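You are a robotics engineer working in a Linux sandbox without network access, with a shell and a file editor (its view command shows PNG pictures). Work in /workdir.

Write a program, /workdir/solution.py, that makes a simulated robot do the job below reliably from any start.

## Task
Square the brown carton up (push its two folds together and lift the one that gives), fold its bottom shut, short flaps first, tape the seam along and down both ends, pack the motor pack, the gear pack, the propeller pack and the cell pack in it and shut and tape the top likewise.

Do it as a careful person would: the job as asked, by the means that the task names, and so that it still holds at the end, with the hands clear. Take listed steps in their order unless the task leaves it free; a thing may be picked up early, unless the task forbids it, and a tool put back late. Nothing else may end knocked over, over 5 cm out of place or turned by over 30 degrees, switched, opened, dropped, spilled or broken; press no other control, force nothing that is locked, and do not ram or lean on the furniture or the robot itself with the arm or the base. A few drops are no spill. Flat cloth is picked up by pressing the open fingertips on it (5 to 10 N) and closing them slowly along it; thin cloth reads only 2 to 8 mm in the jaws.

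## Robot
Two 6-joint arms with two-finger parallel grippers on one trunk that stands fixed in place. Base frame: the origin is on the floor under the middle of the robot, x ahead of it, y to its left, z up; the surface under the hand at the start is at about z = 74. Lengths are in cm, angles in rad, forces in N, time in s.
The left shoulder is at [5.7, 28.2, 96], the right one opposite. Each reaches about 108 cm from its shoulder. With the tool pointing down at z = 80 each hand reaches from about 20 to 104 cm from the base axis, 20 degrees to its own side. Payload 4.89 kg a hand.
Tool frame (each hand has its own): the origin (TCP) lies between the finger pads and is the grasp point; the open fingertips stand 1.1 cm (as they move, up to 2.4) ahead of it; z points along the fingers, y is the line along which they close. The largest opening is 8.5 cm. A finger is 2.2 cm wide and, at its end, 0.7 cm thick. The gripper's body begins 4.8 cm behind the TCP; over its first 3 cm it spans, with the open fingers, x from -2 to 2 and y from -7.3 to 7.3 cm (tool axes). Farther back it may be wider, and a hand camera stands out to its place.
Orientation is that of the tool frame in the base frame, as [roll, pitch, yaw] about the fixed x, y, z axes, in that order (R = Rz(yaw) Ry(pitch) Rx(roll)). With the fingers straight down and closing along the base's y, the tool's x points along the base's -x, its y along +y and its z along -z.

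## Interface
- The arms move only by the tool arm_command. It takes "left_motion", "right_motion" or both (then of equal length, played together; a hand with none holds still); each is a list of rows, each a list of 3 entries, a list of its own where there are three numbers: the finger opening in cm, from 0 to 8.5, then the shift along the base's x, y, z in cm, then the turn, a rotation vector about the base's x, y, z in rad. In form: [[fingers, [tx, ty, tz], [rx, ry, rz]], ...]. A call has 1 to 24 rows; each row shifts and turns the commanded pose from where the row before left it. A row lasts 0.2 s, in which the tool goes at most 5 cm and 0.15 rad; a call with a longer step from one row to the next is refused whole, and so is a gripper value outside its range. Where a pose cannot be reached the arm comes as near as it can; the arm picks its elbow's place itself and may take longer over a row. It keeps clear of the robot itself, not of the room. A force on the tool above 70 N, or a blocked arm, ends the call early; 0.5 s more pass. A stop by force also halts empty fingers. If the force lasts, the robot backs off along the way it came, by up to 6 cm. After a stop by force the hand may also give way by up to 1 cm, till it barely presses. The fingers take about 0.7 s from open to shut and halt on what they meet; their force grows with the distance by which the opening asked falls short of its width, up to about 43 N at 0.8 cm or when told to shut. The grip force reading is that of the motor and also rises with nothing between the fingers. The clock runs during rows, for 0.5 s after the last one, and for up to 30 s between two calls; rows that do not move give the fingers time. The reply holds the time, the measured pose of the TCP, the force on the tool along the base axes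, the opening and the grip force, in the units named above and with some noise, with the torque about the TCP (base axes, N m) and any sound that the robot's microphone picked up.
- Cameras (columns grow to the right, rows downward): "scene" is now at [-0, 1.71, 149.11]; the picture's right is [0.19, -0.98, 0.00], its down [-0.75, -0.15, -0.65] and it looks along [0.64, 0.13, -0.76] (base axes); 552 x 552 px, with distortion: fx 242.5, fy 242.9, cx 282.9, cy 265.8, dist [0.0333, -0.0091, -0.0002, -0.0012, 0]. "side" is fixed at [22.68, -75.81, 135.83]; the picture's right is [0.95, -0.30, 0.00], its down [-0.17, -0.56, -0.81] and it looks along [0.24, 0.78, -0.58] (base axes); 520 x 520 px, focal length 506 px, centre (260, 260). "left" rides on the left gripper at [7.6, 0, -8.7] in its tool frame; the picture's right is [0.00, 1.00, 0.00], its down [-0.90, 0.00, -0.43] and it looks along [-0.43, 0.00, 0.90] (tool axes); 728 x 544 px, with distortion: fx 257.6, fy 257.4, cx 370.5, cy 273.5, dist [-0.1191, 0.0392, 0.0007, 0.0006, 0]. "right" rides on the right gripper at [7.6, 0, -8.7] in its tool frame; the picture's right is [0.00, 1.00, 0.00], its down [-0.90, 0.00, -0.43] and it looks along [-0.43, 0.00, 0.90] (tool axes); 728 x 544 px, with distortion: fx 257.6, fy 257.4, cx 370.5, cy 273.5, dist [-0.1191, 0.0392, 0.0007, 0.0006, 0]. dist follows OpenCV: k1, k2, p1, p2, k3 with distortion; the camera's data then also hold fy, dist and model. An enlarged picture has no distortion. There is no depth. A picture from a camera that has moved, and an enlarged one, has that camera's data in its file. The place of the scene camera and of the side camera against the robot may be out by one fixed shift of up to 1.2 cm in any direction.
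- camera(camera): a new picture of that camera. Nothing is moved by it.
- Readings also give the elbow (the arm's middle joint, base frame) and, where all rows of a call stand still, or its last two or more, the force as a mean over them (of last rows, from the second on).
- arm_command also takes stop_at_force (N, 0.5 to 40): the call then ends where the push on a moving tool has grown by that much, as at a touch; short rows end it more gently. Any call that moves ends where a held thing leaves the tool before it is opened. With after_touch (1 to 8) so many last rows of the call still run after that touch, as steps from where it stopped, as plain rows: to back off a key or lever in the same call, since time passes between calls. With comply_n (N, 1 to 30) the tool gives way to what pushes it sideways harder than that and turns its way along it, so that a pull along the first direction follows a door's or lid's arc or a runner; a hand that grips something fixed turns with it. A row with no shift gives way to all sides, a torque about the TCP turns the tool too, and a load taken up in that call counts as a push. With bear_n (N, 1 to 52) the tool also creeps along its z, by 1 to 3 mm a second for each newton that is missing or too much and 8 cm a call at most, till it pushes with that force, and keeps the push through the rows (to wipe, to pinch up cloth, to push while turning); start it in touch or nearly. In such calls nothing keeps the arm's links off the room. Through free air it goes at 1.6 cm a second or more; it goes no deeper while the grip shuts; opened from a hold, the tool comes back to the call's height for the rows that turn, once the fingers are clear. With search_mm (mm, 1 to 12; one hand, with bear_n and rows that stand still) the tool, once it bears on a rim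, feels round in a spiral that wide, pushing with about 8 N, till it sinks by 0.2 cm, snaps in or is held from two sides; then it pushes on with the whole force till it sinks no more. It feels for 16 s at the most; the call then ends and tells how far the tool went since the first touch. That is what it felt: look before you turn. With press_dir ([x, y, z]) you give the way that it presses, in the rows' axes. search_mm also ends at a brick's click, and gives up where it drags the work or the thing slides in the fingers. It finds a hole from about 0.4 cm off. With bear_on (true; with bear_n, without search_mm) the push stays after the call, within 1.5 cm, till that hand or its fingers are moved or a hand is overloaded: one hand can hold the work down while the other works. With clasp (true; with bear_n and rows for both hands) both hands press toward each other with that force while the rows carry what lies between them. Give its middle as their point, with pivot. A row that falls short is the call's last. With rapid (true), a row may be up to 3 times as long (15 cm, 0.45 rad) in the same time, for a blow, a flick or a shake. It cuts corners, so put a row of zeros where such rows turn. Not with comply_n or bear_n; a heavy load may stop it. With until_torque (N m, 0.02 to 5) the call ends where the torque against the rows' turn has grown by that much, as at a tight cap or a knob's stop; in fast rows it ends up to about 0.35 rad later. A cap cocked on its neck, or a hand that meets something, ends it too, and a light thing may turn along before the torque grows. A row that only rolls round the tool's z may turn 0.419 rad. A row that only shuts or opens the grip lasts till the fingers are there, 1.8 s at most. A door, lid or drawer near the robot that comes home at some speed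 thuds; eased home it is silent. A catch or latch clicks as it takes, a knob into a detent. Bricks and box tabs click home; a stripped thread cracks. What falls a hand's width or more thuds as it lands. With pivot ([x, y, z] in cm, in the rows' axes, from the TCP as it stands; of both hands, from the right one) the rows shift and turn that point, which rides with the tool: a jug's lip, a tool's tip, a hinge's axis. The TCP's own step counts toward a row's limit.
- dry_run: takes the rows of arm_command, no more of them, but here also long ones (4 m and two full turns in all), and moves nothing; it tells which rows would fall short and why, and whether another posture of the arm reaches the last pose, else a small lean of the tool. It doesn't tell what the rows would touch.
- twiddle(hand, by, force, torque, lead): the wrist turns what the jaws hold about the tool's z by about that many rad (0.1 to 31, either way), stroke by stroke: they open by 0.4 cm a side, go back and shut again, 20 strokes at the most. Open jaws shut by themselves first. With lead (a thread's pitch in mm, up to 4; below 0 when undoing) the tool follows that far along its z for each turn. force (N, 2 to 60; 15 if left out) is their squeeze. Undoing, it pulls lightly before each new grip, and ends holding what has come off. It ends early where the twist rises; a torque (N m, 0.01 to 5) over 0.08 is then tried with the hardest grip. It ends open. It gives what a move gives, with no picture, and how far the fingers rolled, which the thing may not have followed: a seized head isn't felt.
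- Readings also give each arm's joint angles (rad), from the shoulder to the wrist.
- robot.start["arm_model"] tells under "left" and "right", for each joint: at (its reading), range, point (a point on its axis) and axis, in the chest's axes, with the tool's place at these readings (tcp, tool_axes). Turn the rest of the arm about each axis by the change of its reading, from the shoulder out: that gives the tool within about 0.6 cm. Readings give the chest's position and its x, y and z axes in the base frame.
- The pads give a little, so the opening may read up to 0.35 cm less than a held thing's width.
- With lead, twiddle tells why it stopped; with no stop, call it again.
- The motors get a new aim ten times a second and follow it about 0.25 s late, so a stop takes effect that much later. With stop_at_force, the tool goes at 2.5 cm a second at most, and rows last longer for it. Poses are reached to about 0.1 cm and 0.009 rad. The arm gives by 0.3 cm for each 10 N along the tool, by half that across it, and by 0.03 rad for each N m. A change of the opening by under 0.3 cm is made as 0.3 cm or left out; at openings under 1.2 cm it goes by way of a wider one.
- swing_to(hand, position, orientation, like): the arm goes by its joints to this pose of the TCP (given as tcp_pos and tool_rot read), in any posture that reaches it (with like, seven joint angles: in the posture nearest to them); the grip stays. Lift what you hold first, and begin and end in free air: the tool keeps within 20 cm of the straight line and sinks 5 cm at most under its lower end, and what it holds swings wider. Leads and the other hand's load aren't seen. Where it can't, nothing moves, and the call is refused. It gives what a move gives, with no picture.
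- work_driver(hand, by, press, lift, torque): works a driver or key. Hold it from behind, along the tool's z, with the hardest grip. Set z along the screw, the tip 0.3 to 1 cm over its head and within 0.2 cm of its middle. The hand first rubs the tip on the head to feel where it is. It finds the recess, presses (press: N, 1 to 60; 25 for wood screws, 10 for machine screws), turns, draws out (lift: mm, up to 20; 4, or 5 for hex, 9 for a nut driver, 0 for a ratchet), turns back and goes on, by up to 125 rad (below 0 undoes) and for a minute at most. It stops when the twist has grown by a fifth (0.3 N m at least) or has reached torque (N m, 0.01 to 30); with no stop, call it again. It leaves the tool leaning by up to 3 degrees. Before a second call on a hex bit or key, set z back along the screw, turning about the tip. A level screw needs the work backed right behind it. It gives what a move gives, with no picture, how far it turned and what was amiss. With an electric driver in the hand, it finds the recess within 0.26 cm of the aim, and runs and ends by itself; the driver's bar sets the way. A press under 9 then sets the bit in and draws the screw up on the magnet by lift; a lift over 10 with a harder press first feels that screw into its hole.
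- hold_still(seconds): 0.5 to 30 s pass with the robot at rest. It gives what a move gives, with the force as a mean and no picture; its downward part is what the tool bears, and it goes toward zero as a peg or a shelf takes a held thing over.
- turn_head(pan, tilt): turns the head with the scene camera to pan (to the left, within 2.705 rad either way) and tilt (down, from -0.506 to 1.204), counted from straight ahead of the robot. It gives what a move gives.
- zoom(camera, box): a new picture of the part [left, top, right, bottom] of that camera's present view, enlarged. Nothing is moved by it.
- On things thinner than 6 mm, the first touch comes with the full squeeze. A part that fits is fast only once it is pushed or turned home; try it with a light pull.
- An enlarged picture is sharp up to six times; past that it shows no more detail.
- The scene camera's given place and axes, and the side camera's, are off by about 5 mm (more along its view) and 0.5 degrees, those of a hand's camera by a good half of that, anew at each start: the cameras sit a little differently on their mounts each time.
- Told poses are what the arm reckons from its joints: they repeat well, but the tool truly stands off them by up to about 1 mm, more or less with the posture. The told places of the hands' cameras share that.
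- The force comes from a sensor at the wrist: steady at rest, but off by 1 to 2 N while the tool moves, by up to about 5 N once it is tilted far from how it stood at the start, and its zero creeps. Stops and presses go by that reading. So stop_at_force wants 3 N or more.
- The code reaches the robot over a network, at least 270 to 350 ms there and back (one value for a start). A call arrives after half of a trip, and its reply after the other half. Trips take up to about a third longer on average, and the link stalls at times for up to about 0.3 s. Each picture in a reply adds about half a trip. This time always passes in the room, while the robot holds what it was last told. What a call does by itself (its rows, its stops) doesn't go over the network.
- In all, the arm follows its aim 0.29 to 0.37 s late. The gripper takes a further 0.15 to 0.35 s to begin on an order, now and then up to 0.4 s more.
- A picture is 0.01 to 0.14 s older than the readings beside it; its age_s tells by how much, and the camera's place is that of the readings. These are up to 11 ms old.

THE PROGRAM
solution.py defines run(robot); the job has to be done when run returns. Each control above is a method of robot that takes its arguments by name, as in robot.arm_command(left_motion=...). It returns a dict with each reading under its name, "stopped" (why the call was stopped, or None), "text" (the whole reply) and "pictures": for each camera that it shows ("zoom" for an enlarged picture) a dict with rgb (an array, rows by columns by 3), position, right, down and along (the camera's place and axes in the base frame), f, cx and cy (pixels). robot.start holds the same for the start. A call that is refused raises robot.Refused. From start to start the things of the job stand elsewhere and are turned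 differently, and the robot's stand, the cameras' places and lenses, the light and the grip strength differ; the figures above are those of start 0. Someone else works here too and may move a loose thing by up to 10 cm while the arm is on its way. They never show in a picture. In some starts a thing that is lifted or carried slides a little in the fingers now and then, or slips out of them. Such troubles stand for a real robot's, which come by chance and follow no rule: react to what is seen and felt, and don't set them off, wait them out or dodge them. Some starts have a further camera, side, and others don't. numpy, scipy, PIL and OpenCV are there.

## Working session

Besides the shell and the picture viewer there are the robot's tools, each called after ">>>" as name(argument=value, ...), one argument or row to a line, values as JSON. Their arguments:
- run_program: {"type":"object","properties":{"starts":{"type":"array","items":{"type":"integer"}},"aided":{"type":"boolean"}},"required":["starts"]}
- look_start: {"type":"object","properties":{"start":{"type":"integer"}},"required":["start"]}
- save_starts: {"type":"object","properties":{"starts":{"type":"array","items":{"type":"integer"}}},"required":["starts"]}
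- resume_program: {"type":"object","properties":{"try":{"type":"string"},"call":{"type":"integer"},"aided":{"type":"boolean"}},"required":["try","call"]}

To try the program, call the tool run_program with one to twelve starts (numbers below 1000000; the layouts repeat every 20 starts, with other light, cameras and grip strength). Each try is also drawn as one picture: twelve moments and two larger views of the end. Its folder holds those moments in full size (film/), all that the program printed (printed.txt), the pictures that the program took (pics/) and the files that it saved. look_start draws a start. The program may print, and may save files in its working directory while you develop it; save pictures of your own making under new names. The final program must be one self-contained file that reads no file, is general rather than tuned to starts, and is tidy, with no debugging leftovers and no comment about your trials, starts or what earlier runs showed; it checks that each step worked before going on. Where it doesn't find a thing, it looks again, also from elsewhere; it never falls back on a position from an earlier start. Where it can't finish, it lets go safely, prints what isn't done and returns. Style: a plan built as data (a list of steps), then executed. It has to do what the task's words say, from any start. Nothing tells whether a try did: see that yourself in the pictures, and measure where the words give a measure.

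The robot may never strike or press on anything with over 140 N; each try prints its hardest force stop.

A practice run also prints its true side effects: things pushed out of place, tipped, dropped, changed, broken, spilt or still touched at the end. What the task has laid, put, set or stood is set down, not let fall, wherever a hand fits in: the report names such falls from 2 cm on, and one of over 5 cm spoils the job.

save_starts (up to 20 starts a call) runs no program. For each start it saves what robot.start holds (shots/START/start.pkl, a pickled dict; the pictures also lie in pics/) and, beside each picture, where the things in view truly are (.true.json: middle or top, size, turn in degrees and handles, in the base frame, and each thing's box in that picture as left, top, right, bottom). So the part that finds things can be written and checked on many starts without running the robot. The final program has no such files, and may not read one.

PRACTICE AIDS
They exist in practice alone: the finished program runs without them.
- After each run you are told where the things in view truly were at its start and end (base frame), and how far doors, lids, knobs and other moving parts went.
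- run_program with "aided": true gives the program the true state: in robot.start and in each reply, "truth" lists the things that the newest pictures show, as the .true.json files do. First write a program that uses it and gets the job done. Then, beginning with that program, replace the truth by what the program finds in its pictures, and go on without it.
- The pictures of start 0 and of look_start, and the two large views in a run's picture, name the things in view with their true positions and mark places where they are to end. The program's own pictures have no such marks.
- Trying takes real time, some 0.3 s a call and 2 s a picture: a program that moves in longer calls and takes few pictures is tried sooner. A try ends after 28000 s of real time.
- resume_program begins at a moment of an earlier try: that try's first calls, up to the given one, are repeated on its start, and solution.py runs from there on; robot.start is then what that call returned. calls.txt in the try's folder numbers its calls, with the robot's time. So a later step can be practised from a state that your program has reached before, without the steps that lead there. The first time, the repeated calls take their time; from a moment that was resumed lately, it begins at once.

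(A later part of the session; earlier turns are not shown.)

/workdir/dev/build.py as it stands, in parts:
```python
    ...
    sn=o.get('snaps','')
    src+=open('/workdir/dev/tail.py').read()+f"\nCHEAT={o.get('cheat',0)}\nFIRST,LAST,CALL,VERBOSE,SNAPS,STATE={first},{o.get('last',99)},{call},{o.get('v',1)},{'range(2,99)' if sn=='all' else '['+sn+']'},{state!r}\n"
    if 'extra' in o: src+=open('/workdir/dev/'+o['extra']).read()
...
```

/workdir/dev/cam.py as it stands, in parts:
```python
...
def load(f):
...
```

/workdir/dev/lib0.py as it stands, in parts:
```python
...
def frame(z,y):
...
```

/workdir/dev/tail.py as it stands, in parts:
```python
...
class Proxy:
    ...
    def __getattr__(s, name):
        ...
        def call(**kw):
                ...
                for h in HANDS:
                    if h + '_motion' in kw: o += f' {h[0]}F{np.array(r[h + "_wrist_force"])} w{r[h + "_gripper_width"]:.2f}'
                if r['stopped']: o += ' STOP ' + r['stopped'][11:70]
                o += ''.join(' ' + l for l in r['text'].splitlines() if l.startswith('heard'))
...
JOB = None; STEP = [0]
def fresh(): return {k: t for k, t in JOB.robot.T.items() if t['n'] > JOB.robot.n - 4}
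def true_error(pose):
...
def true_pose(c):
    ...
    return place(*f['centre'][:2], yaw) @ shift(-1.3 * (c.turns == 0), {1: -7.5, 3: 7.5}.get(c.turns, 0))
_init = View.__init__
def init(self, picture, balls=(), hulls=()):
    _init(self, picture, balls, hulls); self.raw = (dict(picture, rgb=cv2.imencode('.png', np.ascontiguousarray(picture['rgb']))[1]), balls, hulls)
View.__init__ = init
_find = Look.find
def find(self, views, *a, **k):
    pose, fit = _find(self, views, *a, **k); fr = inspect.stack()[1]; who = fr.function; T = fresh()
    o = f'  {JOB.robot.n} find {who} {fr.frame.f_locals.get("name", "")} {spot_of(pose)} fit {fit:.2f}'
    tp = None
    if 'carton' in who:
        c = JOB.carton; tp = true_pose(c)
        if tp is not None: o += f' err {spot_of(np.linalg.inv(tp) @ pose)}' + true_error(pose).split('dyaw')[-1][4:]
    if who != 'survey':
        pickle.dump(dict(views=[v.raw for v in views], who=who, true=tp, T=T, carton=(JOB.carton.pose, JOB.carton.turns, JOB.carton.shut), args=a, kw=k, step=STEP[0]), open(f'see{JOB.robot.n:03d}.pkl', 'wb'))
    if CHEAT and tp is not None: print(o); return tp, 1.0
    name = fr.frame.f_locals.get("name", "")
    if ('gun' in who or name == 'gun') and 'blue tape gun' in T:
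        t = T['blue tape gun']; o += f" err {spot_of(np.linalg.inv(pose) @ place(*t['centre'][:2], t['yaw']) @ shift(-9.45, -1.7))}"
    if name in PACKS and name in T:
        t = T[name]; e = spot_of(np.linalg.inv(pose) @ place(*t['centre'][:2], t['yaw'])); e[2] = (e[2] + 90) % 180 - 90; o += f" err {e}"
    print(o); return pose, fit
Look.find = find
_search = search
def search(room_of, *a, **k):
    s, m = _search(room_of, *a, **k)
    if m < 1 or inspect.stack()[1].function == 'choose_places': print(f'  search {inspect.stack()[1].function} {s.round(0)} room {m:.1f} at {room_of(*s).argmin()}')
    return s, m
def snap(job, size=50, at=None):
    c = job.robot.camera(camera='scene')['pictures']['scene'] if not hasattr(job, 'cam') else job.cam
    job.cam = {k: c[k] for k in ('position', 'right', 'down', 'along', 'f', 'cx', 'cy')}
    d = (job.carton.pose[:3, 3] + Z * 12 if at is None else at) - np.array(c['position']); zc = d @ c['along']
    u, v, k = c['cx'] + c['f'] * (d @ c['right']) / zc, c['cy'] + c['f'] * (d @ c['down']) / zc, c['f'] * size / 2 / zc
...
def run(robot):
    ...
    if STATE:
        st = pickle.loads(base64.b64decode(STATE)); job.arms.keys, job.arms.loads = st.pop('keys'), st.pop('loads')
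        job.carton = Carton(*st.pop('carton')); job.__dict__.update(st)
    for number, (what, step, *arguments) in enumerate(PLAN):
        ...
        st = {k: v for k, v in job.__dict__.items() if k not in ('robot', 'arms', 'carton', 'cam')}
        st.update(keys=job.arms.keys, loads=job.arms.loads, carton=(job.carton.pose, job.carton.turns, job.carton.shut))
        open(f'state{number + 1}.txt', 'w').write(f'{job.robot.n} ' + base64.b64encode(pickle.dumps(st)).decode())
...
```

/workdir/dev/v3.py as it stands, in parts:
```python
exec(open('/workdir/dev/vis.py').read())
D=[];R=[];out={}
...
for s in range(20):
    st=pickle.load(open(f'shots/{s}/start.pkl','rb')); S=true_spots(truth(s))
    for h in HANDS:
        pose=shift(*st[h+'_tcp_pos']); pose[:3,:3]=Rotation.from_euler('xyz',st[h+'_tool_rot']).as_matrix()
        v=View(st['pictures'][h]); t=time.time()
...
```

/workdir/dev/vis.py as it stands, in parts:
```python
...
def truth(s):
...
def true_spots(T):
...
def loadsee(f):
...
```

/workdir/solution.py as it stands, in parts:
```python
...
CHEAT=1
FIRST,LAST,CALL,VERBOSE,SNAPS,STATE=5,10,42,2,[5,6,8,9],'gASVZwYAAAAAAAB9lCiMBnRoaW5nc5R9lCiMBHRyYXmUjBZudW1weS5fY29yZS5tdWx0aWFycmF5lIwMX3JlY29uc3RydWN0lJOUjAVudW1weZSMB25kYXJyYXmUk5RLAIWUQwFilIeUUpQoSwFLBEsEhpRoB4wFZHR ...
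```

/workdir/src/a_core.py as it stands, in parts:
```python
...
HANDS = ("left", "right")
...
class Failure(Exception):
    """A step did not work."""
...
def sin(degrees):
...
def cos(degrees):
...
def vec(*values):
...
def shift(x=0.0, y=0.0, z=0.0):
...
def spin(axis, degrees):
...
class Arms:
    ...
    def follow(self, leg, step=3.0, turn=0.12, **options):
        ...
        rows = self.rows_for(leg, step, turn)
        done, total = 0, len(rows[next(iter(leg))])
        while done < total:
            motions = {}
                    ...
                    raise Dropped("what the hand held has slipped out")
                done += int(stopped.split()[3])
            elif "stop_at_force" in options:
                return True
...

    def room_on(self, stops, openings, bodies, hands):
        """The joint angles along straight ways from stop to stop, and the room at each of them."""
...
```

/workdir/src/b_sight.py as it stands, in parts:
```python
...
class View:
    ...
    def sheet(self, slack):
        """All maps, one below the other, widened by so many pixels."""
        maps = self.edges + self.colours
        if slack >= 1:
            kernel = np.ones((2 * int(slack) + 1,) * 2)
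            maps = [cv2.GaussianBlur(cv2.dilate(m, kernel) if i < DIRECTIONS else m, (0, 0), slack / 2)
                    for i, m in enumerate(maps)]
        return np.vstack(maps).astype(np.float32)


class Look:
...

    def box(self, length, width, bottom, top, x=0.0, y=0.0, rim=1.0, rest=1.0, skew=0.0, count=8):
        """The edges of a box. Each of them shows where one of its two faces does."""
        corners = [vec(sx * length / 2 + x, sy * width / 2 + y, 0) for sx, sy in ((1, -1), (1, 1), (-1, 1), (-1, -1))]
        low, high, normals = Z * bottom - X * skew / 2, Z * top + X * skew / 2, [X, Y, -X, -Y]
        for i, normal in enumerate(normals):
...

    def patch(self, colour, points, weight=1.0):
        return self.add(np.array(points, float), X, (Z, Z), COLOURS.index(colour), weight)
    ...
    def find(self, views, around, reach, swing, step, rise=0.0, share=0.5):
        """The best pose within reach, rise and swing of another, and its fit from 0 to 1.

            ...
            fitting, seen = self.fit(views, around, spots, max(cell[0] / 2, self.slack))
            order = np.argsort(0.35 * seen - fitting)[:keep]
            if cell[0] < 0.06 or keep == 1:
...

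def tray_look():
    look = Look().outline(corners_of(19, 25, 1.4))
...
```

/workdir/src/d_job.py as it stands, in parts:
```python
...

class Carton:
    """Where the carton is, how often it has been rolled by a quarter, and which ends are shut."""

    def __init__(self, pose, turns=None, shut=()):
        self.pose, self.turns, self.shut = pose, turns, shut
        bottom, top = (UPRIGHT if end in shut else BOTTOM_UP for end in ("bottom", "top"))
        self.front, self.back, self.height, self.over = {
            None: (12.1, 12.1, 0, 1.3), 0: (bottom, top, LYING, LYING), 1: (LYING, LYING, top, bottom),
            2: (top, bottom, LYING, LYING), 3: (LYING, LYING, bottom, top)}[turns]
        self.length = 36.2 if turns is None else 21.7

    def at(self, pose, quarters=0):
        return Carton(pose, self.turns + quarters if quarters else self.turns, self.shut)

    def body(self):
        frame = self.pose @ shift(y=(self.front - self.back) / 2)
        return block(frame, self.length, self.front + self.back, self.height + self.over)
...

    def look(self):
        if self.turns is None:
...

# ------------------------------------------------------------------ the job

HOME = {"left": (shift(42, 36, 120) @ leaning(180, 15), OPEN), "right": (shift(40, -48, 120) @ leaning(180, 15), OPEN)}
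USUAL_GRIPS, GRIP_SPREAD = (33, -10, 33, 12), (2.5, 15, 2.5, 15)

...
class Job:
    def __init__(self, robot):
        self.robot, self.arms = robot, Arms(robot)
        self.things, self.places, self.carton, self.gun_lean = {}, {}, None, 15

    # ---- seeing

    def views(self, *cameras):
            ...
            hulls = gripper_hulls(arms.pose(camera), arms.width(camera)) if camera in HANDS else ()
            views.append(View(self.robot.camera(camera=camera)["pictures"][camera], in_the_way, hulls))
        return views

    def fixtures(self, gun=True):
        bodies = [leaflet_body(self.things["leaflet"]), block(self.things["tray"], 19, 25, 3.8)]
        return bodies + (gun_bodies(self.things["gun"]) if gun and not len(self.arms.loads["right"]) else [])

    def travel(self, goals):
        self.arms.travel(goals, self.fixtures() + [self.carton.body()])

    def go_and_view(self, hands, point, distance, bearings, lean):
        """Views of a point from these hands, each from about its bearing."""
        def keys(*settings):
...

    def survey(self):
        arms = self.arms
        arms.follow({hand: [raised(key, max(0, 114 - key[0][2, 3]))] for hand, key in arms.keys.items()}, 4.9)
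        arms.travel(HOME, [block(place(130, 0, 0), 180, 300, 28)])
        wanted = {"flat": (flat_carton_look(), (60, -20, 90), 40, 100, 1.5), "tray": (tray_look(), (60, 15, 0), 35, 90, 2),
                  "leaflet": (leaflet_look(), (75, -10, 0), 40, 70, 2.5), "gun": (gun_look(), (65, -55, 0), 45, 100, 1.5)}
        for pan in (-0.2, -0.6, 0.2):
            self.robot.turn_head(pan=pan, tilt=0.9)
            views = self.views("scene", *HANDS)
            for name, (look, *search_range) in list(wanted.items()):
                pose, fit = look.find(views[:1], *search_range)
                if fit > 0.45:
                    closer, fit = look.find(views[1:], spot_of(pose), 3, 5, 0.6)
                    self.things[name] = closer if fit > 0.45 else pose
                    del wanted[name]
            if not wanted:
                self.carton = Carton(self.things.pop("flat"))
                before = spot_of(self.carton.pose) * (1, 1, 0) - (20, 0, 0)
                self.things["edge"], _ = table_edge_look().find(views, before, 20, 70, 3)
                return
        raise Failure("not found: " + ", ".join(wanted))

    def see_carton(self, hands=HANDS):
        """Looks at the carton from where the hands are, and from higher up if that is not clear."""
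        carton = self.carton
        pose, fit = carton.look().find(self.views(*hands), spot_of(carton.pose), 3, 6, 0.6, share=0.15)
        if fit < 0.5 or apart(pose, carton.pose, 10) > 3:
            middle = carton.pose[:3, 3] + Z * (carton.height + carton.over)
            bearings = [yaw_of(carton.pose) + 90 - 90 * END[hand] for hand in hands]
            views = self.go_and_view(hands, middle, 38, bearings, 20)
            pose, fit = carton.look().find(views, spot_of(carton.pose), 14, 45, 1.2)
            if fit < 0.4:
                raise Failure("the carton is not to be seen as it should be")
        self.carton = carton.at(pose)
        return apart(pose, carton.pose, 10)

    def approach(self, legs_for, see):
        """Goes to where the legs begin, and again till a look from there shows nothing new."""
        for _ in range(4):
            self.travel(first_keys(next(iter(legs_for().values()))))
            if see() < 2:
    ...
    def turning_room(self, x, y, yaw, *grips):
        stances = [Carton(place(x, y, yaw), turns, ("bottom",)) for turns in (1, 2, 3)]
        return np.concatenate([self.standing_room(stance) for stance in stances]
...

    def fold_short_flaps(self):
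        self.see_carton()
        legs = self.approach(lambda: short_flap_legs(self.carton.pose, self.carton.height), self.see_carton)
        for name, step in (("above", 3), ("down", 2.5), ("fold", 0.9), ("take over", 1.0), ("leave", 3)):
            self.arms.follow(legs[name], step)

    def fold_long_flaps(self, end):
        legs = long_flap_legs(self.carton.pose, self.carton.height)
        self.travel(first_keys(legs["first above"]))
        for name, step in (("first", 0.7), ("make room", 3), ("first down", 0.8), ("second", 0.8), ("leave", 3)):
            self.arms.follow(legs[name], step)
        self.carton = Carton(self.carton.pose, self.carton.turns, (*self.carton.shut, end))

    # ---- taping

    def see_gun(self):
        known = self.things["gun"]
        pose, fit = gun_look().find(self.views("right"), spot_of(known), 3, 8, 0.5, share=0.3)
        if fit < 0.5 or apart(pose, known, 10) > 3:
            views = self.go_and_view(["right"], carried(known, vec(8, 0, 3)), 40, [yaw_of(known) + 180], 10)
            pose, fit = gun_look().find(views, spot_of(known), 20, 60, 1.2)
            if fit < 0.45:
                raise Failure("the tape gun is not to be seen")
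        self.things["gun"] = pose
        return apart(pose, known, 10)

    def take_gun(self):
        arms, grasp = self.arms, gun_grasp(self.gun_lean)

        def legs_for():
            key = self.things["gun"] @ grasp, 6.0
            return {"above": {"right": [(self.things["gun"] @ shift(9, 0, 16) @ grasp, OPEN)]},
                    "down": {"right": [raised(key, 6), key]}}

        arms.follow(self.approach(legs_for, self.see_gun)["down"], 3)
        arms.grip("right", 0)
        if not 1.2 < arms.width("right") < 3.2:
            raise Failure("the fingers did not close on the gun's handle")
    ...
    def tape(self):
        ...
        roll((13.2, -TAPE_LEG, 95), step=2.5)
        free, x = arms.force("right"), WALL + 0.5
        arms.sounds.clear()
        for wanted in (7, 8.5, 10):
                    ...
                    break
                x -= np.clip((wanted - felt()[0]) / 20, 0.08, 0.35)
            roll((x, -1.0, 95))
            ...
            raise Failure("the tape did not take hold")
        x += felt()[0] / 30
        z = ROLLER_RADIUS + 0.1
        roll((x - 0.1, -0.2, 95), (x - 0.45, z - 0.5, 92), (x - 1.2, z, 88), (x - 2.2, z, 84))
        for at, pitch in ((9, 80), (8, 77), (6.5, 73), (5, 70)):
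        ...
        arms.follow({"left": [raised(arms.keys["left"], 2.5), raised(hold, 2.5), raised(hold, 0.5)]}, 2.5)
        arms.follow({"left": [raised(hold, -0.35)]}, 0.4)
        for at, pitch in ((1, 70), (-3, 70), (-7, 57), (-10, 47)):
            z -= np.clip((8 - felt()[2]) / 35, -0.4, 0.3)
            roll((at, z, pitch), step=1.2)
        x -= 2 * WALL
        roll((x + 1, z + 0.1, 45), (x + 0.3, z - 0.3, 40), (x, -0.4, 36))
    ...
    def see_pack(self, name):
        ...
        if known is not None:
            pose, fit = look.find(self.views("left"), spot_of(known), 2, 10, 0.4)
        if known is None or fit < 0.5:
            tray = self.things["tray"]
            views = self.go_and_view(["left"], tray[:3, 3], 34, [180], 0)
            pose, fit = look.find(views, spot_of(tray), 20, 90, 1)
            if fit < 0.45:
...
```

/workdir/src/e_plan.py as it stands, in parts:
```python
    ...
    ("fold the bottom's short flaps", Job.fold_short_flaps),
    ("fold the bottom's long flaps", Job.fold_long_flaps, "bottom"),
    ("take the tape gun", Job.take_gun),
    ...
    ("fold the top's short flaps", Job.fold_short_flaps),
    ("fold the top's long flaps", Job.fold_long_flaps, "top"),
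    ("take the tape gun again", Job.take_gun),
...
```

View /workdir/pics/m.png

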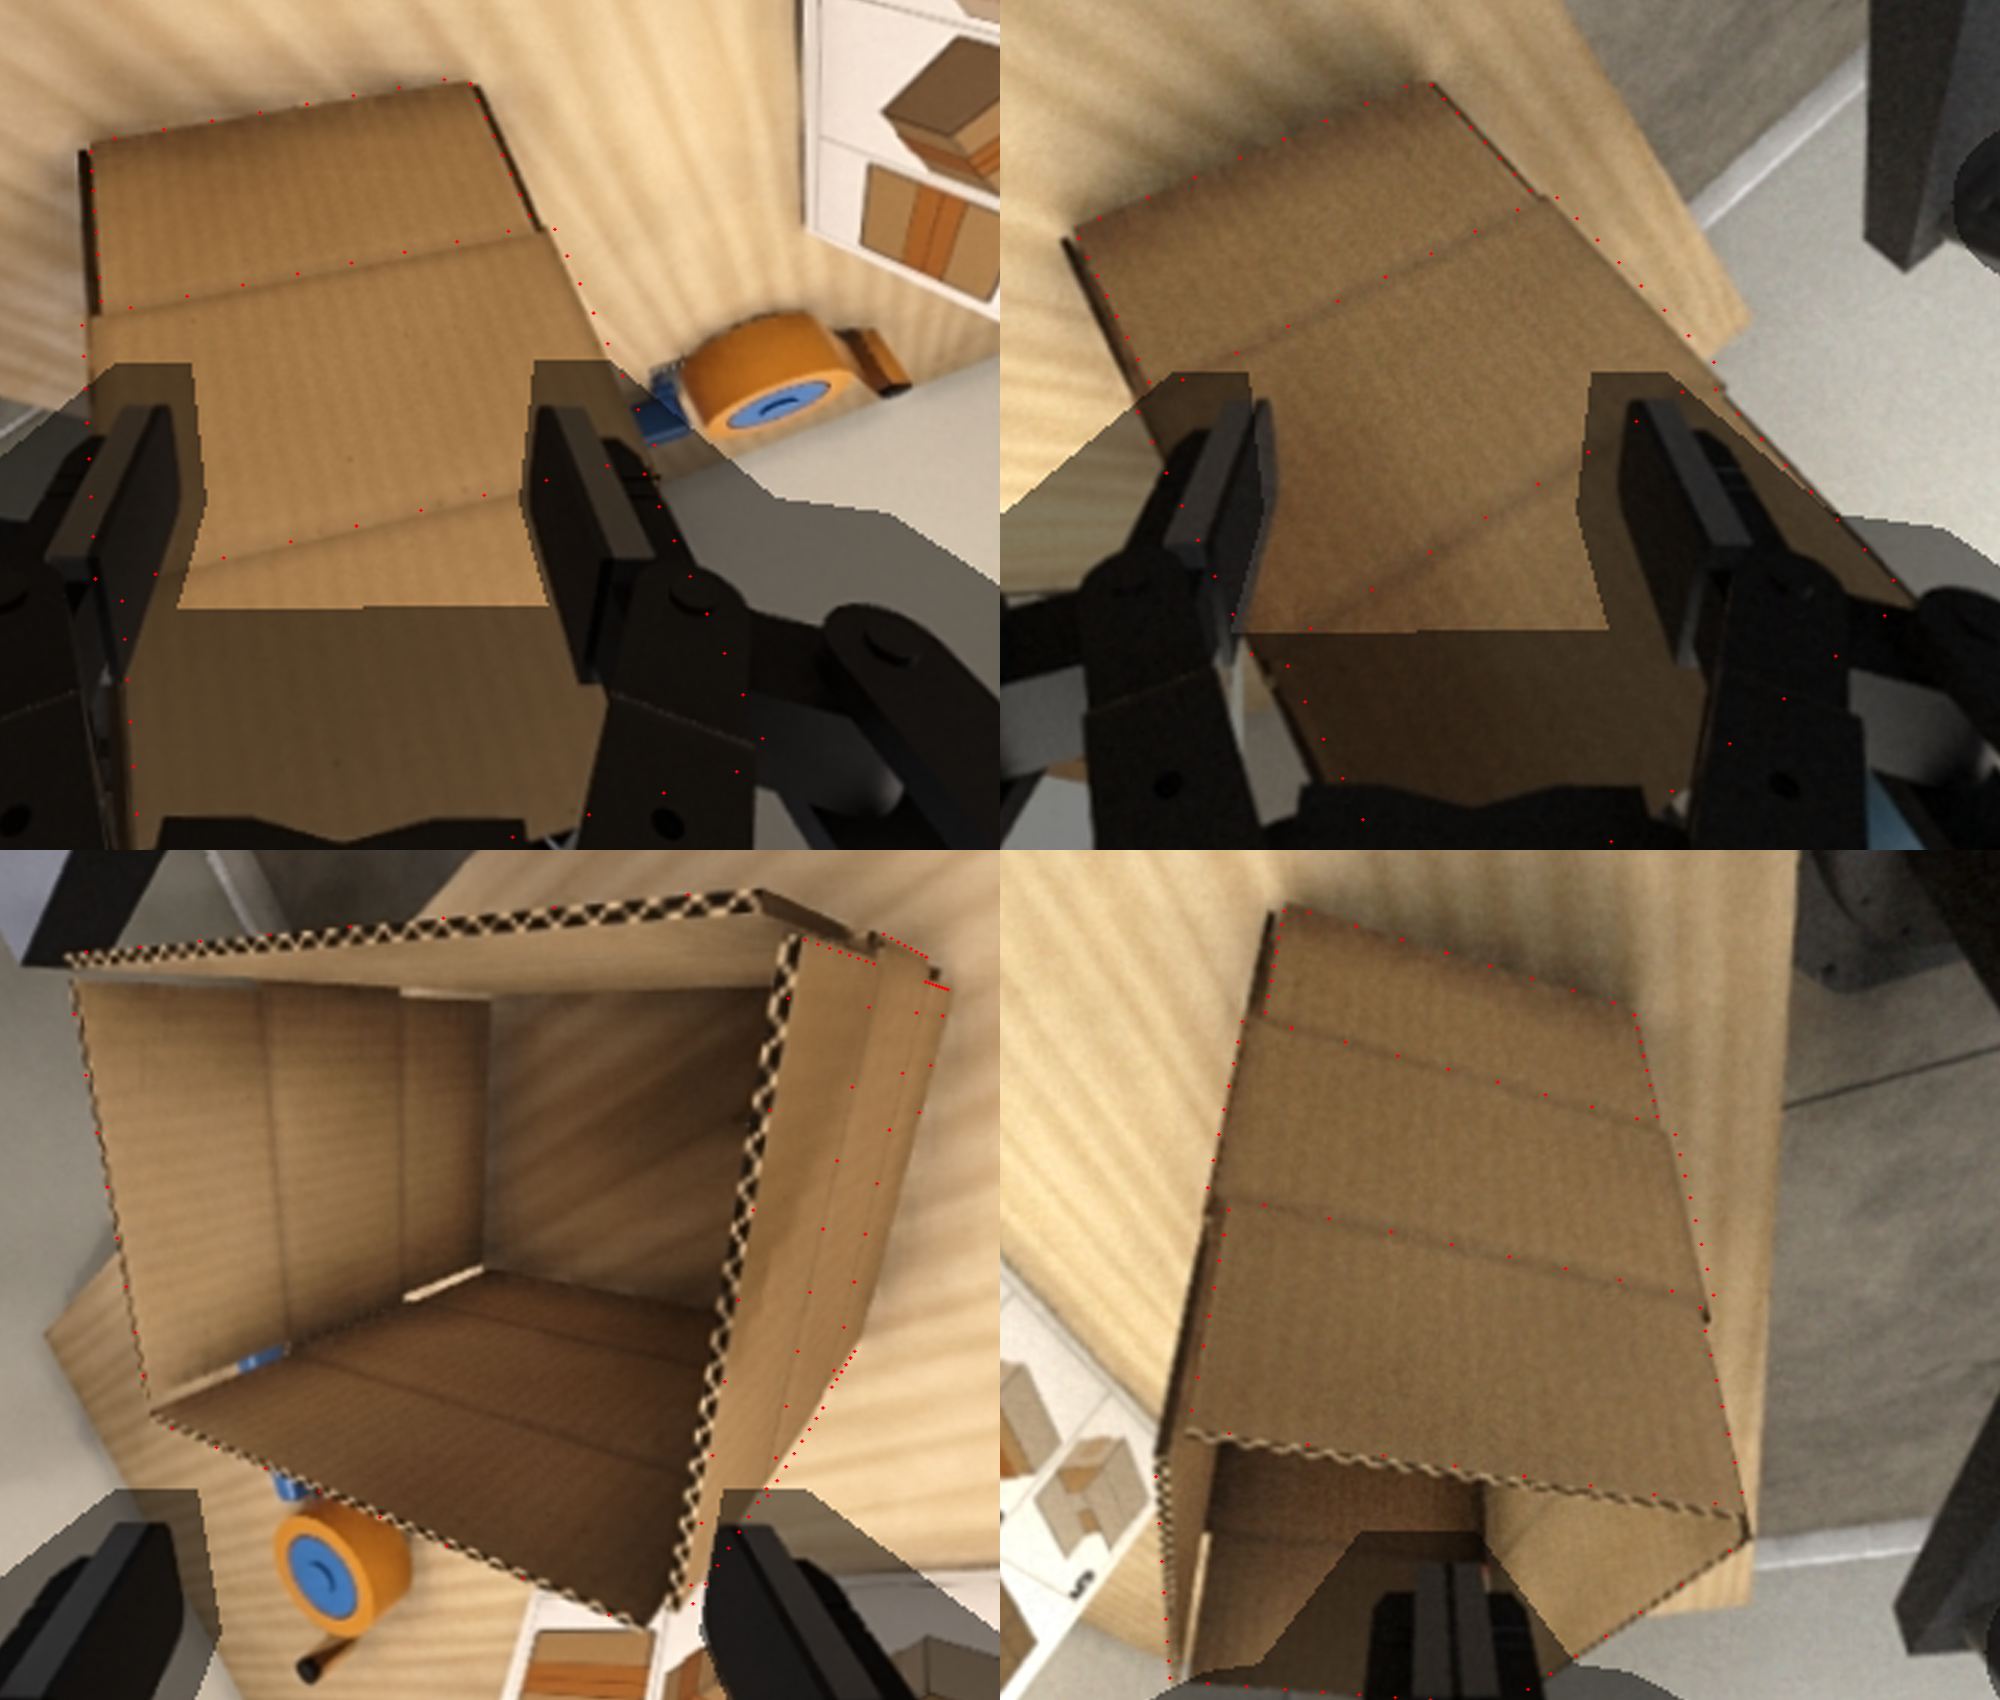

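```bash
cd /workdir; python3 - <<'E'
p='src/b_sight.py'; s=open(p).read()
s=s.replace('''        """All maps, one below the other, widened by so many pixels."""
        maps = self.edges + self.colours
        if slack >= 1:
            kernel = np.ones((2 * int(slack) + 1,) * 2)
            maps = [cv2.GaussianBlur(cv2.dilate(m, kernel) if i < DIRECTIONS else m, (0, 0), slack / 2)
                    for i, m in enumerate(maps)]
        return np.vstack(maps).astype(np.float32)
''','''        """All maps, one below the other, widened by so many pixels. What is usual counts as zero."""
        edges, colours = self.edges, self.colours
        if slack >= 1:
            kernel = np.ones((2 * int(slack) + 1,) * 2)
            edges = [cv2.GaussianBlur(cv2.dilate(m, kernel), (0, 0), slack / 2) for m in edges]
            colours = [cv2.GaussianBlur(m, (0, 0), slack / 2) for m in colours]
        wide = (int(30 + 8 * slack),) * 2
        return np.vstack([1.5 * (m - cv2.blur(m, wide)) - 0.1 for m in edges] + [m - 0.5 for m in colours]).astype(np.float32)
''')
s=s.replace("order = np.argsort(0.35 * seen - fitting)[:keep]","order = np.argsort(-fitting)[:keep]")
s=s.replace("and its fit from 0 to 1.","and its fit, which is above 0 for a likeness.")
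s=s.replace('''    def patch(self, colour''','''    def placed(self, frame):
        self.marks[:, :12] = (self.marks[:, :12].reshape(-1, 3) @ frame[:3, :3].T).reshape(-1, 12)
        self.marks[:, :3] += frame[:3, 3]
        return self

    def patch(self, colour''')
s=s.replace(", rest=1.0, skew=0.0, count=8)",", rest=1.0, count=8)").replace("Z * bottom - X * skew / 2, Z * top + X * skew / 2,","Z * bottom, Z * top,")
s=s.replace('''def tray_look():''','''def carton_look(stages):
    """With the bottom toward +y and the top toward -y. Each end has 0, 1 or 2 pairs of flaps folded."""
    look = Look(0.1)
    for side in (1, -1):
        x, z = side * X, side * Z
        for other in (1, -1):
            look.line((side * 10.7, -4.4, other * 7.7), (side * 10.7, 4.4, other * 7.7), 1.2, (x, other * Z))
        for end, stage in zip((1, -1), stages):
            def short_edge(out, at, weight, face):
                look.line((side * out, end * at, -7), (side * out, end * at, 7), weight, (x, face))

            def long_edge(out, at, weight, face):
                look.line((-10.3, end * at, side * out), (10.3, end * at, side * out), weight, (z, face), 12)

            if stage == 0:
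                short_edge(10.85, 4.2, 0.5, x)
                short_edge(10.8, 11.7, 1, end * Y)
                for across in (7.15, -7.15):
                    look.line((side * 10.85, end * 4.5, across), (side * 10.85, end * 11.7, across), 0.6, (x, x), 5)
            else:
                short_edge(10.65, 4.4 + 0.15 * stage, 1, end * Y if stage == 2 else x)
            if stage < 2:
                long_edge(7.85, 4.55, 0.6, z)
                long_edge(7.8, 12.05, 1.3, end * Y)
                for along in (10.4, -10.4):
                    look.line((along, end * 4.8, side * 7.85), (along, end * 12, side * 7.85), 0.6, (z, z), 5)
            else:
                long_edge(7.75, 4.8, 1.5, end * Y)
    return look


def tray_look():''')
open(p,'w').write(s)

p='src/d_job.py'; s=open(p).read()
a=s.index('class Carton:'); b=s.index('    def body(self)')
s=s[:a]+'''class Carton:
    """Where the carton is, how often it has been rolled by a quarter, and how many pairs of flaps are folded."""

    def __init__(self, pose, turns=None, folds=0):
        self.pose, self.turns, self.folds = pose, turns, folds
        self.stages = min(folds, 2), max(folds - 2, 0)
        bottom, top = (UPRIGHT if stage == 2 else BOTTOM_UP for stage in self.stages)
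        self.front, self.back, self.height, self.over = {
            None: (12.1, 12.1, 0, 1.3), 0: (bottom, top, LYING, LYING), 1: (LYING, LYING, top, bottom),
            2: (top, bottom, LYING, LYING), 3: (LYING, LYING, bottom, top)}[turns]
        self.length = 36.2 if turns is None else 21.7

    def at(self, pose, quarters=0, folds=0):
        return Carton(pose, self.turns + quarters if quarters else self.turns, self.folds + folds)

'''+s[b:]
a=s.index('    def look(self)'); b=s.index('# ------------------------------------------------------------------ the job')
s=s[:a]+'''    def looks(self):
        """The ways in which it may look. Just squared up, it still leans a little."""
        if self.turns is None:
            return [flat_carton_look()]
        looks = []
        for angle in (72, 79, 86) if self.turns == 0 else (90,):
            lean = shift(z=self.height * sin(angle))
            lean[0, 2], lean[2, 2] = -cos(angle), sin(angle)
            looks.append(carton_look(self.stages).placed(lean @ spin("x", 90 * self.turns)))
        return looks

    def find(self, views, reach, swing, step, share):
        return max((look.find(views, self.pose, reach, swing, step, share=share) for look in self.looks()),
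                   key=lambda found: found[1])


'''+s[b:]
open(p,'w').write(s)
E
cat >> dev/vis.py <<'E'
def calib(s):
    st=pickle.load(open(f'/workdir/shots/{s}/start.pkl','rb')); out={}
    for h in HANDS:
        pose=shift(*st[h+'_tcp_pos']); pose[:3,:3]=Rotation.from_euler('xyz',st[h+'_tool_rot']).as_matrix()
        v=View(st['pictures'][h]); p,fit=fingertips_look(8.5).find([v],pose,1.0,0,0.16,rise=1.2); out[h]=v.axes@(p[:3,3]-pose[:3,3])
    return out
E
cat > dev/v1.py <<'E'
exec(open('/workdir/dev/vis.py').read())
C=calib(8); I=[]
for f in sorted(glob.glob('runs/0[34]*/see*.pkl')):
    d=loadsee(f)
    if 'carton' not in d['who'] or d['true'] is None: continue
    c=Carton(d['true'],d['carton'][1])
    for v,h in zip(d['V'],HANDS): v.position-=C[h]@v.axes
    t=time.time(); p,fit=c.find(d['V'],12,30,1.2,0.15); t=time.time()-t
    w=[c.at(d['true']@shift(x,y)).find(d['V'],2,6,0.6,0.15)[1] for x,y in ((5,0),(0,5),(-5,0),(0,-5))]
    print(f,c.turns,f'{fit:.2f} {t:.1f}s',spot_of(np.linalg.inv(d['true'])@p),np.array(w),[f'{c.find([v],3,6,0.6,0.15)[1]:.2f} {spot_of(np.linalg.inv(d["true"])@c.find([v],3,6,0.6,0.15)[0])}' for v in d['V']])
E
python3 dev/v1.py
cat > dev/v4.py <<'E'
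exec(open('/workdir/dev/vis.py').read())
W={"flat": (flat_carton_look(), (60, -20, 90), 40, 100, 1.5), "tray": (tray_look(), (60, 15, 0), 35, 90, 2),
                  "leaflet": (leaflet_look(), (75, -10, 0), 40, 70, 2.5), "gun": (gun_look(), (65, -55, 0), 45, 100, 1.5)}
for s in range(20):
    st=pickle.load(open(f'shots/{s}/start.pkl','rb')); S=true_spots(truth(s)); C=calib(s); V=[]
    for h in HANDS:
        pose=shift(*st[h+'_tcp_pos']); pose[:3,:3]=Rotation.from_euler('xyz',st[h+'_tool_rot']).as_matrix()
        v=View(st['pictures'][h],(),gripper_hulls(pose,8.5)); v.position-=C[h]@v.axes; V.append(v)
    sc=View(st['pictures']['scene']); o=f'{s}'; t=time.time()
    for k,(L,a,*r) in W.items():
        p,f=L.find([sc],place(*a),*r); q,g=L.find(V,p,3,5,0.6)
        e=lambda p:spot_of(np.linalg.inv(place(*S[k]))@p).round(1) if k in S else '-'
        o+=f' |{k[0]} {f:.2f}{e(p)} {g:.2f}{e(q)}'
    print(o.replace('  ',' ').replace('  ',' '),f'{time.time()-t:.0f}s')
E
python3 dev/v4.py
```

```text
runs/038_start8/see024.pkl 0 0.51 2.8s [-0.19  0.   -0.  ] [0.14 0.26 0.17 0.2 ] ['0.62 [-0.26 -0.23  0.88]', '0.48 [-0.22  0.11  0.35]']
runs/038_start8/see035.pkl 1 0.56 1.3s [0.   0.04 0.93] [0.12 0.11 0.16 0.16] ['0.68 [-0.04  0.19 -0.75]', '0.47 [-0.07 -0.04  0.75]']
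runs/038_start8/see044.pkl 1 0.48 0.9s [-0.04 -0.07  0.75] [0.12 0.09 0.14 0.17] ['0.67 [-0.04  0.38 -2.05]', '0.40 [-0.37 -0.08  2.61]']
runs/038_start8/see048.pkl 1 0.43 0.9s [0.19 0.   0.19] [0.06 0.01 0.14 0.06] ['0.52 [0.19 0.   0.19]', '0.39 [-0.07 -0.11 -0.19]']
runs/039_start8/see046.pkl 1 0.41 1.0s [0.15 0.   0.37] [0.05 0.01 0.14 0.06] ['0.47 [0.15 0.   0.19]', '0.38 [-0.08 -0.    0.37]']
runs/040_start8/see044.pkl 1 0.46 0.9s [-0.04  0.04 -0.  ] [0.13 0.1  0.14 0.16] ['0.67 [ 0.    0.41 -2.43]', '0.39 [-0.38  0.    2.99]']
runs/040_start8/see048.pkl 1 0.39 0.9s [-0.04  0.04  0.56] [0.1  0.09 0.07 0.08] ['0.47 [ 0.04  0.11 -0.37]', '0.37 [-0.11 -0.08 -0.19]']
0 |f 0.42[-0.3 -0.1 -2.2] 0.29[ 0. 0.1 -1.3] |t 0.55[ 0.4 -0.2 -0. ] 0.46[-0.2 -0.2 -1. ] |l 0.41[ 1.8 -0.5 1.6] 0.50[0.3 0.2 1.1] |g 0.58- 0.55- 5s
1 |f 0.39[-0.4 0.9 0. ] 0.31[ 0.1 0. -1.8] |t 0.54[-1. -0.6 0.5] 0.42[-0.1 0.1 -0.8] |l 0.36[ 0. -0.5 0.6] 0.44[ 0.1 0.2 -0. ] |g 0.61- 0.56- 4s
2 |f 0.33[-2.3 -1.4 0.8] 0.39[-0.1 0.6 0.3] |t 0.41[ -1.7 -0.8 -179.9] 0.44[ 0.4 0.3 -179.3] |l 0.33- 0.21- |g 0.21- 0.00- 4s
3 |f 0.43[-0.4 -1.6 0.5] 0.29[-0.1 -0.1 -1.2] |t 0.55- 0.44- |l 0.51- 0.49- |g 0.60- 0.50- 4s
4 |f 0.38[ 1.4 -0.1 0. ] 0.36[-0.2 0. -0.3] |t 0.49[ -1.3 -0.3 178.9] 0.49[ -0. -0.1 180. ] |l 0.49[ 0.8 1. -0.5] 0.52[ 0.2 0. -0.1] |g 0.57- 0.57- 4s
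5 |f 0.40[ 1.3 -0.4 -0.6] 0.31[-0.1 0. -2.1] |t 0.50[ -1.1 0.1 -179.2] 0.43[ 0.3 0.1 -179.8] |l 0.50[ 1.3 1.1 -1.2] 0.48[ 0.2 -0.2 0.9] |g 0.43[-0.3 0.7 0.4] 0.58[ 0. -0.6 3.1] 4s
6 |f 0.33[ 0.2 -2.8 0.7] 0.39[-0.2 0. -1.3] |t 0.50[ -2.4 0.2 -179.8] 0.43[ 0.3 0.3 -179.8] |l 0.46- 0.45- |g 0.55[ 3. -0.6 1.5] 0.46[-0.4 -0.3 0.2] 4s
7 |f 0.40[ 0.7 -0. -0.6] 0.38[ 0.2 -0. -0.7] |t 0.53[ -0.1 -0.1 179.1] 0.48[ 0.2 -0.1 179.3] |l 0.48[ 0.7 0.4 -0.1] 0.47[-0.1 0.2 -0.4] |g 0.36[-0.1 0.2 1.6] 0.48[ -0.5 3.7 -13.6] 4s
8 |f 0.41[-0.3 -1.3 -0.7] 0.26[ 0.4 -0.4 0.8] |t 0.44[ -0.2 1.9 -179.6] 0.44[ -0. -0.2 -179.4] |l 0.43[ 3.1 -0.1 -1.2] 0.50[0.2 0.3 0.1] |g 0.61- 0.52- 4s
9 |f 0.41[ 1.1 -0.6 -0.2] 0.33[-0.3 0.3 -0.2] |t 0.49[ 1.1 0.3 -178.9] 0.47[ -0.1 0. 178.7] |l 0.49[1.5 1.1 0.5] 0.51[ 0.1 -0.1 -0.3] |g 0.63[0.7 0.1 1.5] 0.52[-0.1 -0.1 2.3] 4s
10 |f 0.38[ 1. 1.1 -0.5] 0.34[-0.2 -0.1 -0.6] |t 0.46[-1.2 -0.8 0.2] 0.41[-0. 0. 0.4] |l 0.47- 0.34- |g 0.58- 0.56- 4s
11 |f 0.39[ 1.2 -0.6 0.9] 0.36[ 0.1 -0.2 2. ] |t 0.45[ 0.9 -1.1 -179.1] 0.44[ 0. -0.1 -179.3] |l 0.36[1.2 1.1 0.6] 0.43[ 0.3 0.2 -0.5] |g 0.32[0.7 0.9 0.4] 0.47[0.1 0.2 0.9] 4s
12 |f 0.35[1.5 1.3 2.4] 0.33[0.1 0.3 0.1] |t 0.53[-0.9 1.3 0.2] 0.39[-0.1 -0.2 0.2] |l 0.43- 0.49- |g 0.57- 0.57- 4s
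13 |f 0.37[ 0.8 -1. 0. ] 0.35[-0.2 0.2 0.6] |t 0.52- 0.45- |l 0.43- 0.50- |g 0.57- 0.55- 4s
14 |f 0.37[-0.3 -1.5 -0.2] 0.31[ 0.3 -0. 0.4] |t 0.46[ 1.2 -0.2 0.9] 0.45[-0.1 0.1 -0.2] |l 0.36- 0.49- |g 0.57- 0.57- 5s
15 |f 0.36[0.6 0.9 0. ] 0.32[0. 0.1 1.7] |t 0.46[ -0.6 1.2 179.8] 0.48[ -0.1 -0. 179.4] |l 0.49[-0.4 0.3 -0.7] 0.48[ 0.3 -0. -0.2] |g 0.51[-1.8 0.5 -0. ] 0.56[-0. -0.3 1.3] 5s
16 |f 0.44[ 1. -0.8 -0.5] 0.28[ 0.5 0.1 -1.1] |t 0.49[ 1.2 -0.1 0.8] 0.48[ 0. 0.4 -0.7] |l 0.46[1.4 0.9 1.3] 0.53[-0. -0. -0.1] |g 0.57- 0.55- 5s
17 |f 0.38[0.8 0.1 0. ] 0.34[-0.2 0.1 -1.5] |t 0.52[ -0.1 -0.7 179.2] 0.44[ 0.4 0.1 -178.4] |l 0.48[ 0.4 0.7 -1.1] 0.52[ 0.2 -0. 0.1] |g 0.56[-0.6 0.8 0.3] 0.57[-0. -0.3 1.3] 4s
18 |f 0.30[1.1 1.5 2.9] 0.26[-0.2 0.2 -1.3] |t 0.50[ 0.6 1.5 -179.4] 0.42[ 0.2 0.3 179.8] |l 0.52[ 0.2 1.2 -1.8] 0.45[-0.1 -0.1 0.3] |g 0.43[-1.4 2. -2.2] 0.55[ 0.1 -0.3 2.3] 4s
19 |f 0.39[ 1.2 -1.1 -0.7] 0.32[-0.2 -0. -1.3] |t 0.46[ 0.4 -1.6 179.3] 0.45[ 0.  0.1 -179.7] |l 0.33[1.6 1.4 0.7] 0.52[ 0.2 0.1 -0. ] |g 0.59- 0.57- 4s
```

```bash
cd /workdir; python3 - <<'E'
p='src/a_core.py'; s=open(p).read()
s=s.replace('''        done, total = 0, len(rows[next(iter(leg))])
''','''        done, total, repeated = 0, len(rows[next(iter(leg))]), []
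''')
s=s.replace('''                done += int(stopped.split()[3])
''','''                row = done + int(stopped.split()[3]) - 1
                done = row + (repeated.count(row) > 1)
                repeated.append(row)
''')
s=s.replace('''    def room_on(self''','''    def press(self, hand, force, unloaded):
        """Lowers or lifts a hand till it bears down with about this force."""
        for _ in range(6):
            missing = force - (self.force(hand) - unloaded)[2]
            if abs(missing) < 1.2:
                return
            self.follow({hand: [raised(self.keys[hand], -np.clip(missing / 30, -0.3, 0.3))]})
        raise Failure(f"the {hand} hand found nothing firm to press on")

    def room_on(self''')
open(p,'w').write(s)

p='src/d_job.py'; s=open(p).read()
s=s.replace('''        self.things, self.places, self.carton, self.gun_lean = {}, {}, None, 15
''','''        self.things, self.places, self.carton, self.gun_lean = {}, {}, None, 15
        self.mounts, self.unloaded = {hand: (np.zeros(3), 0.0) for hand in HANDS}, np.zeros(3)
''')
s=s.replace('''            views.append(View(self.robot.camera(camera=camera)["pictures"][camera], in_the_way, hulls))
        return views
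''','''            views.append(View(self.robot.camera(camera=camera)["pictures"][camera], in_the_way, hulls))
            if camera in HANDS:
                views[-1].position -= arms.pose(camera)[:3, :3] @ self.mounts[camera][0]
        return views

    def calibrate(self, hand, picture):
        """The fingertips in a hand's picture show how far its camera is from where it is told to be."""
        pose = self.arms.pose(hand)
        seen, fit = fingertips_look(self.arms.width(hand)).find([View(picture)], pose, 1.0, 0, 0.16, rise=1.2)
        if fit > max(LIKE, self.mounts[hand][1]):
            self.mounts[hand] = carried(np.linalg.inv(pose), seen[:3, 3]), fit
''')
a=s.index('    def survey(self)'); b=s.index('    def approach(self')
s=s[:a]+'''    def survey(self):
        arms = self.arms
        for hand in HANDS:
            self.calibrate(hand, self.robot.start["pictures"][hand])
        arms.follow({hand: [raised(key, max(0, 114 - key[0][2, 3]))] for hand, key in arms.keys.items()}, 4.9)
        arms.travel(HOME, [block(place(130, 0, 0), 180, 300, 28)])
        wanted = {"flat": (flat_carton_look(), place(60, -20, 90), 42, 100, 1.5),
                  "tray": (tray_look(), place(60, 15, 0), 35, 90, 2),
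                  "leaflet": (leaflet_look(), place(75, -10, 0), 40, 70, 2.5),
                  "gun": (gun_look(), place(65, -55, 0), 45, 100, 1.5)}
        for pan in (-0.2, -0.6, 0.2):
            self.robot.turn_head(pan=pan, tilt=0.9)
            views = self.views("scene", *HANDS)
            for name, (look, *search_range) in list(wanted.items()):
                pose, fit = look.find(views[:1], *search_range)
                if fit > LIKE:
                    closer, fit = look.find(views[1:], pose, 3, 5, 0.6)
                    self.things[name] = closer if fit > LIKE else pose
                    del wanted[name]
            if not wanted:
                self.carton = Carton(self.things.pop("flat"))
                before = place(*spot_of(self.carton.pose) * (1, 1, 0) - (20, 0, 0))
                self.things["edge"], _ = table_edge_look().find(views, before, 20, 70, 3)
                return
        raise Failure("not found: " + ", ".join(wanted))

    def see_carton(self, free=HANDS):
        """Looks at the carton from where the hands are; if that is not clear, the free ones look from higher up."""
        carton = self.carton
        pose, fit = carton.find(self.views(*HANDS), 6, 15, 1.0, 0.15)
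        if fit < LIKE or apart(pose, carton.pose, 10) > 4:
            middle = carton.pose[:3, 3] + Z * (carton.height + carton.over)
            bearings = [yaw_of(carton.pose) + 90 - 90 * END[hand] for hand in free]
            pose, fit = carton.find(self.go_and_view(free, middle, 38, bearings, 20), 14, 45, 1.2, 0.25)
            if fit < 0.8 * LIKE:
                raise Failure("the carton is not to be seen as it should be")
        self.carton = carton.at(pose)
        return apart(pose, carton.pose, 10)

'''+s[b:]
s=s.replace("USUAL_GRIPS, GRIP_SPREAD =","LIKE = 0.28    # the least fit of a look that counts as the thing\nUSUAL_GRIPS, GRIP_SPREAD =")
s=s.replace('Carton(place(x, y, yaw), turns, ("bottom",))','Carton(place(x, y, yaw), turns, 2)')
a=s.index('    def fold_short_flaps(self)'); b=s.index('    def take_gun(self)')
s=s[:a]+'''    def fold_short_flaps(self):
        arms = self.arms
        legs = self.approach(lambda: short_flap_legs(self.carton.pose, self.carton.height), self.see_carton)
        arms.follow(legs["above"])
        unloaded = arms.force("left")
        for name, step in (("down", 2.5), ("fold", 0.9), ("take over", 1.0)):
            arms.follow(legs[name], step)
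        arms.press("left", 7, unloaded)
        arms.follow(legs["leave"])
        self.carton = self.carton.at(self.carton.pose, folds=1)

    def fold_long_flaps(self):
        arms = self.arms
        legs = self.approach(lambda: long_flap_legs(self.carton.pose, self.carton.height), lambda: self.see_carton(["right"]))
        for name, step in (("first above", 3), ("first", 0.7), ("make room", 3), ("first down", 0.8)):
            arms.follow(legs[name], step)
        self.unloaded = arms.force("left")
        arms.follow(legs["second"], 0.8)
        arms.follow(legs["leave"])
        arms.press("left", 12, self.unloaded)
        self.carton = self.carton.at(self.carton.pose, folds=1)
        self.see_carton(["right"])

    # ---- taping

    def see_gun(self):
        known = self.things["gun"]
        pose, fit = gun_look().find(self.views("right"), known, 3, 8, 0.5, share=0.3)
        if fit < LIKE + 0.1 or apart(pose, known, 10) > 3:
            views = self.go_and_view(["right"], carried(known, vec(8, 0, 3)), 40, [yaw_of(known) + 180], 10)
            pose, fit = gun_look().find(views, known, 20, 60, 1.2)
            if fit < LIKE:
                raise Failure("the tape gun is not to be seen")
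        self.things["gun"] = pose
        return apart(pose, known, 10)

'''+s[b:]
s=s.replace('''        free, x = arms.force("right"), WALL + 0.5
''','''        free, x = arms.force("right"), WALL
''').replace("np.clip((wanted - felt()[0]) / 20, 0.08, 0.35)","np.clip((wanted - felt()[0]) / 12, 0.1, 0.5)")
s=s.replace('''        x += felt()[0] / 30
        z = ROLLER_RADIUS + 0.1
''','''        x += felt()[0] / 18
        z = ROLLER_RADIUS
        arms.press("left", 8, self.unloaded)
''')
s=s.replace('''        arms.follow({"left": [raised(hold, -0.35)]}, 0.4)
''','''        unloaded = arms.force("left")
        arms.follow({"left": [raised(hold, -0.2)]}, 0.4)
        arms.press("left", 7, unloaded)
''').replace("x -= 2 * WALL","x -= 2 * WALL - 0.3")
s=s.replace('look.find(self.views("left"), spot_of(known), 2, 10, 0.4)','look.find(self.views("left"), known, 2, 10, 0.4)').replace("look.find(views, spot_of(tray), 20, 90, 1)","look.find(views, tray, 20, 90, 1)")
s=s.replace("if known is None or fit < 0.5:","if known is None or fit < LIKE:").replace('''            if fit < 0.45:
                raise Failure(f"the {name}''','''            if fit < LIKE:
                raise Failure(f"the {name}''')
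open(p,'w').write(s)
p='src/e_plan.py'; s=open(p).read()
s=s.replace('Job.fold_long_flaps, "bottom"','Job.fold_long_flaps').replace('Job.fold_long_flaps, "top"','Job.fold_long_flaps')
open(p,'w').write(s)

p='dev/tail.py'; s=open(p).read()
s=s.replace('''                    if h + '_motion' in kw: o += f' {h[0]}F{np.array(r[h + "_wrist_force"])} w{r[h + "_gripper_width"]:.2f}'
''','''                    f3 = np.array(r[h + "_wrist_force"]) @ (JOB.carton.pose[:3, :3] if JOB.carton else np.eye(3))
                    o += f' {h[0].upper() if h + "_motion" in kw else h[0]}[{f3[0]:.1f} {f3[1]:.1f} {f3[2]:.1f}]' + (f'w{r[h + "_gripper_width"]:.2f}' if h + '_motion' in kw else '')
                if fr.function == 'roll': o += ' ' + str(np.array(fr.frame.f_locals['stations'][-1], float))
''').replace("r['stopped'][11:70]","r['stopped'][11:60]")
a=s.index('_init = View.__init__'); b=s.index('_search = search')
s=s[:a]+'''_init = View.__init__
def init(self, picture, balls=(), hulls=()):
    _init(self, picture, balls, hulls); self.raw = (dict(picture, rgb=cv2.imencode('.png', np.ascontiguousarray(picture['rgb']))[1]), balls, hulls)
View.__init__ = init
def dump(views, who, tp, a, k):
    c = JOB.carton
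    pickle.dump(dict(views=[(dict(v.raw[0], position=v.position), *v.raw[1:]) for v in views], who=who, true=tp, T=fresh(), carton=c and (c.pose, c.turns, c.folds), args=a, kw=k, step=STEP[0], keys=JOB.arms.keys), open(f'see{JOB.robot.n:03d}.pkl', 'wb'))
def brief(v): return '[' + ' '.join(f'{x:.1f}' for x in v) + ']'
_cfind = Carton.find
def cfind(self, views, *a):
    pose, fit = _cfind(self, views, *a); tp = true_pose(self)
    print(f'  {JOB.robot.n} carton {self.turns},{self.folds} moved {brief(spot_of(np.linalg.inv(self.pose) @ pose))} fit {fit:.2f}' + ('' if tp is None else f' err {brief(spot_of(np.linalg.inv(tp) @ pose))} ' + true_error(pose).split('dyaw')[-1].split(' ', 2)[-1]))
    dump(views, 'carton', tp, a, {})
    return (tp, 1.0) if CHEAT and tp is not None else (pose, fit)
Carton.find = cfind
_find = Look.find
def find(self, views, *a, **k):
    pose, fit = _find(self, views, *a, **k); fr = inspect.stack()[1]; who = fr.function; T = fresh()
    if who == '<genexpr>': return pose, fit
    name = fr.frame.f_locals.get("name", "")
    o = f'  {JOB.robot.n} {who} {name} {brief(spot_of(pose))} fit {fit:.2f}'
    if who == 'calibrate': o = f'  calibrate {(np.linalg.inv(a[0]) @ pose)[:3, 3]} {fit:.2f}'
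    elif who != 'survey': dump(views, who + ' ' + name, None, a, k)
    if ('gun' in who or name == 'gun') and 'blue tape gun' in T:
        t = T['blue tape gun']; o += f" err {brief(spot_of(np.linalg.inv(pose) @ place(*t['centre'][:2], t['yaw']) @ shift(-9.45, -1.7)))}"
    if name in PACKS and name in T:
        t = T[name]; e = spot_of(np.linalg.inv(pose) @ place(*t['centre'][:2], t['yaw'])); e[2] = (e[2] + 90) % 180 - 90; o += f" err {brief(e)}"
    if who != 'survey' or VERBOSE > 1 or fit < 0.3: print(o)
    return pose, fit
Look.find = find
'''+s[b:]
s=s.replace("job.carton.shut","job.carton.folds").replace("job.carton = Carton(*st.pop('carton'));","c = st.pop('carton'); job.carton = Carton(c[0], c[1], c[2] or 0);")
open(p,'w').write(s)
E
cat > dev/x1.py <<'E'
_ji = Job.__init__
def ji(self, robot):
    _ji(self, robot); self.mounts = {'left': (vec(-0.08, -0.2, 0.2), 0.7), 'right': (vec(-0.24, 0.44, 0.68), 0.7)}
Job.__init__ = ji
E
python3 dev/build.py dev run=038 first=5 last=10 v=2 snaps=8,9 extra=x1.py
```

```text
resume 038_start8 42
```

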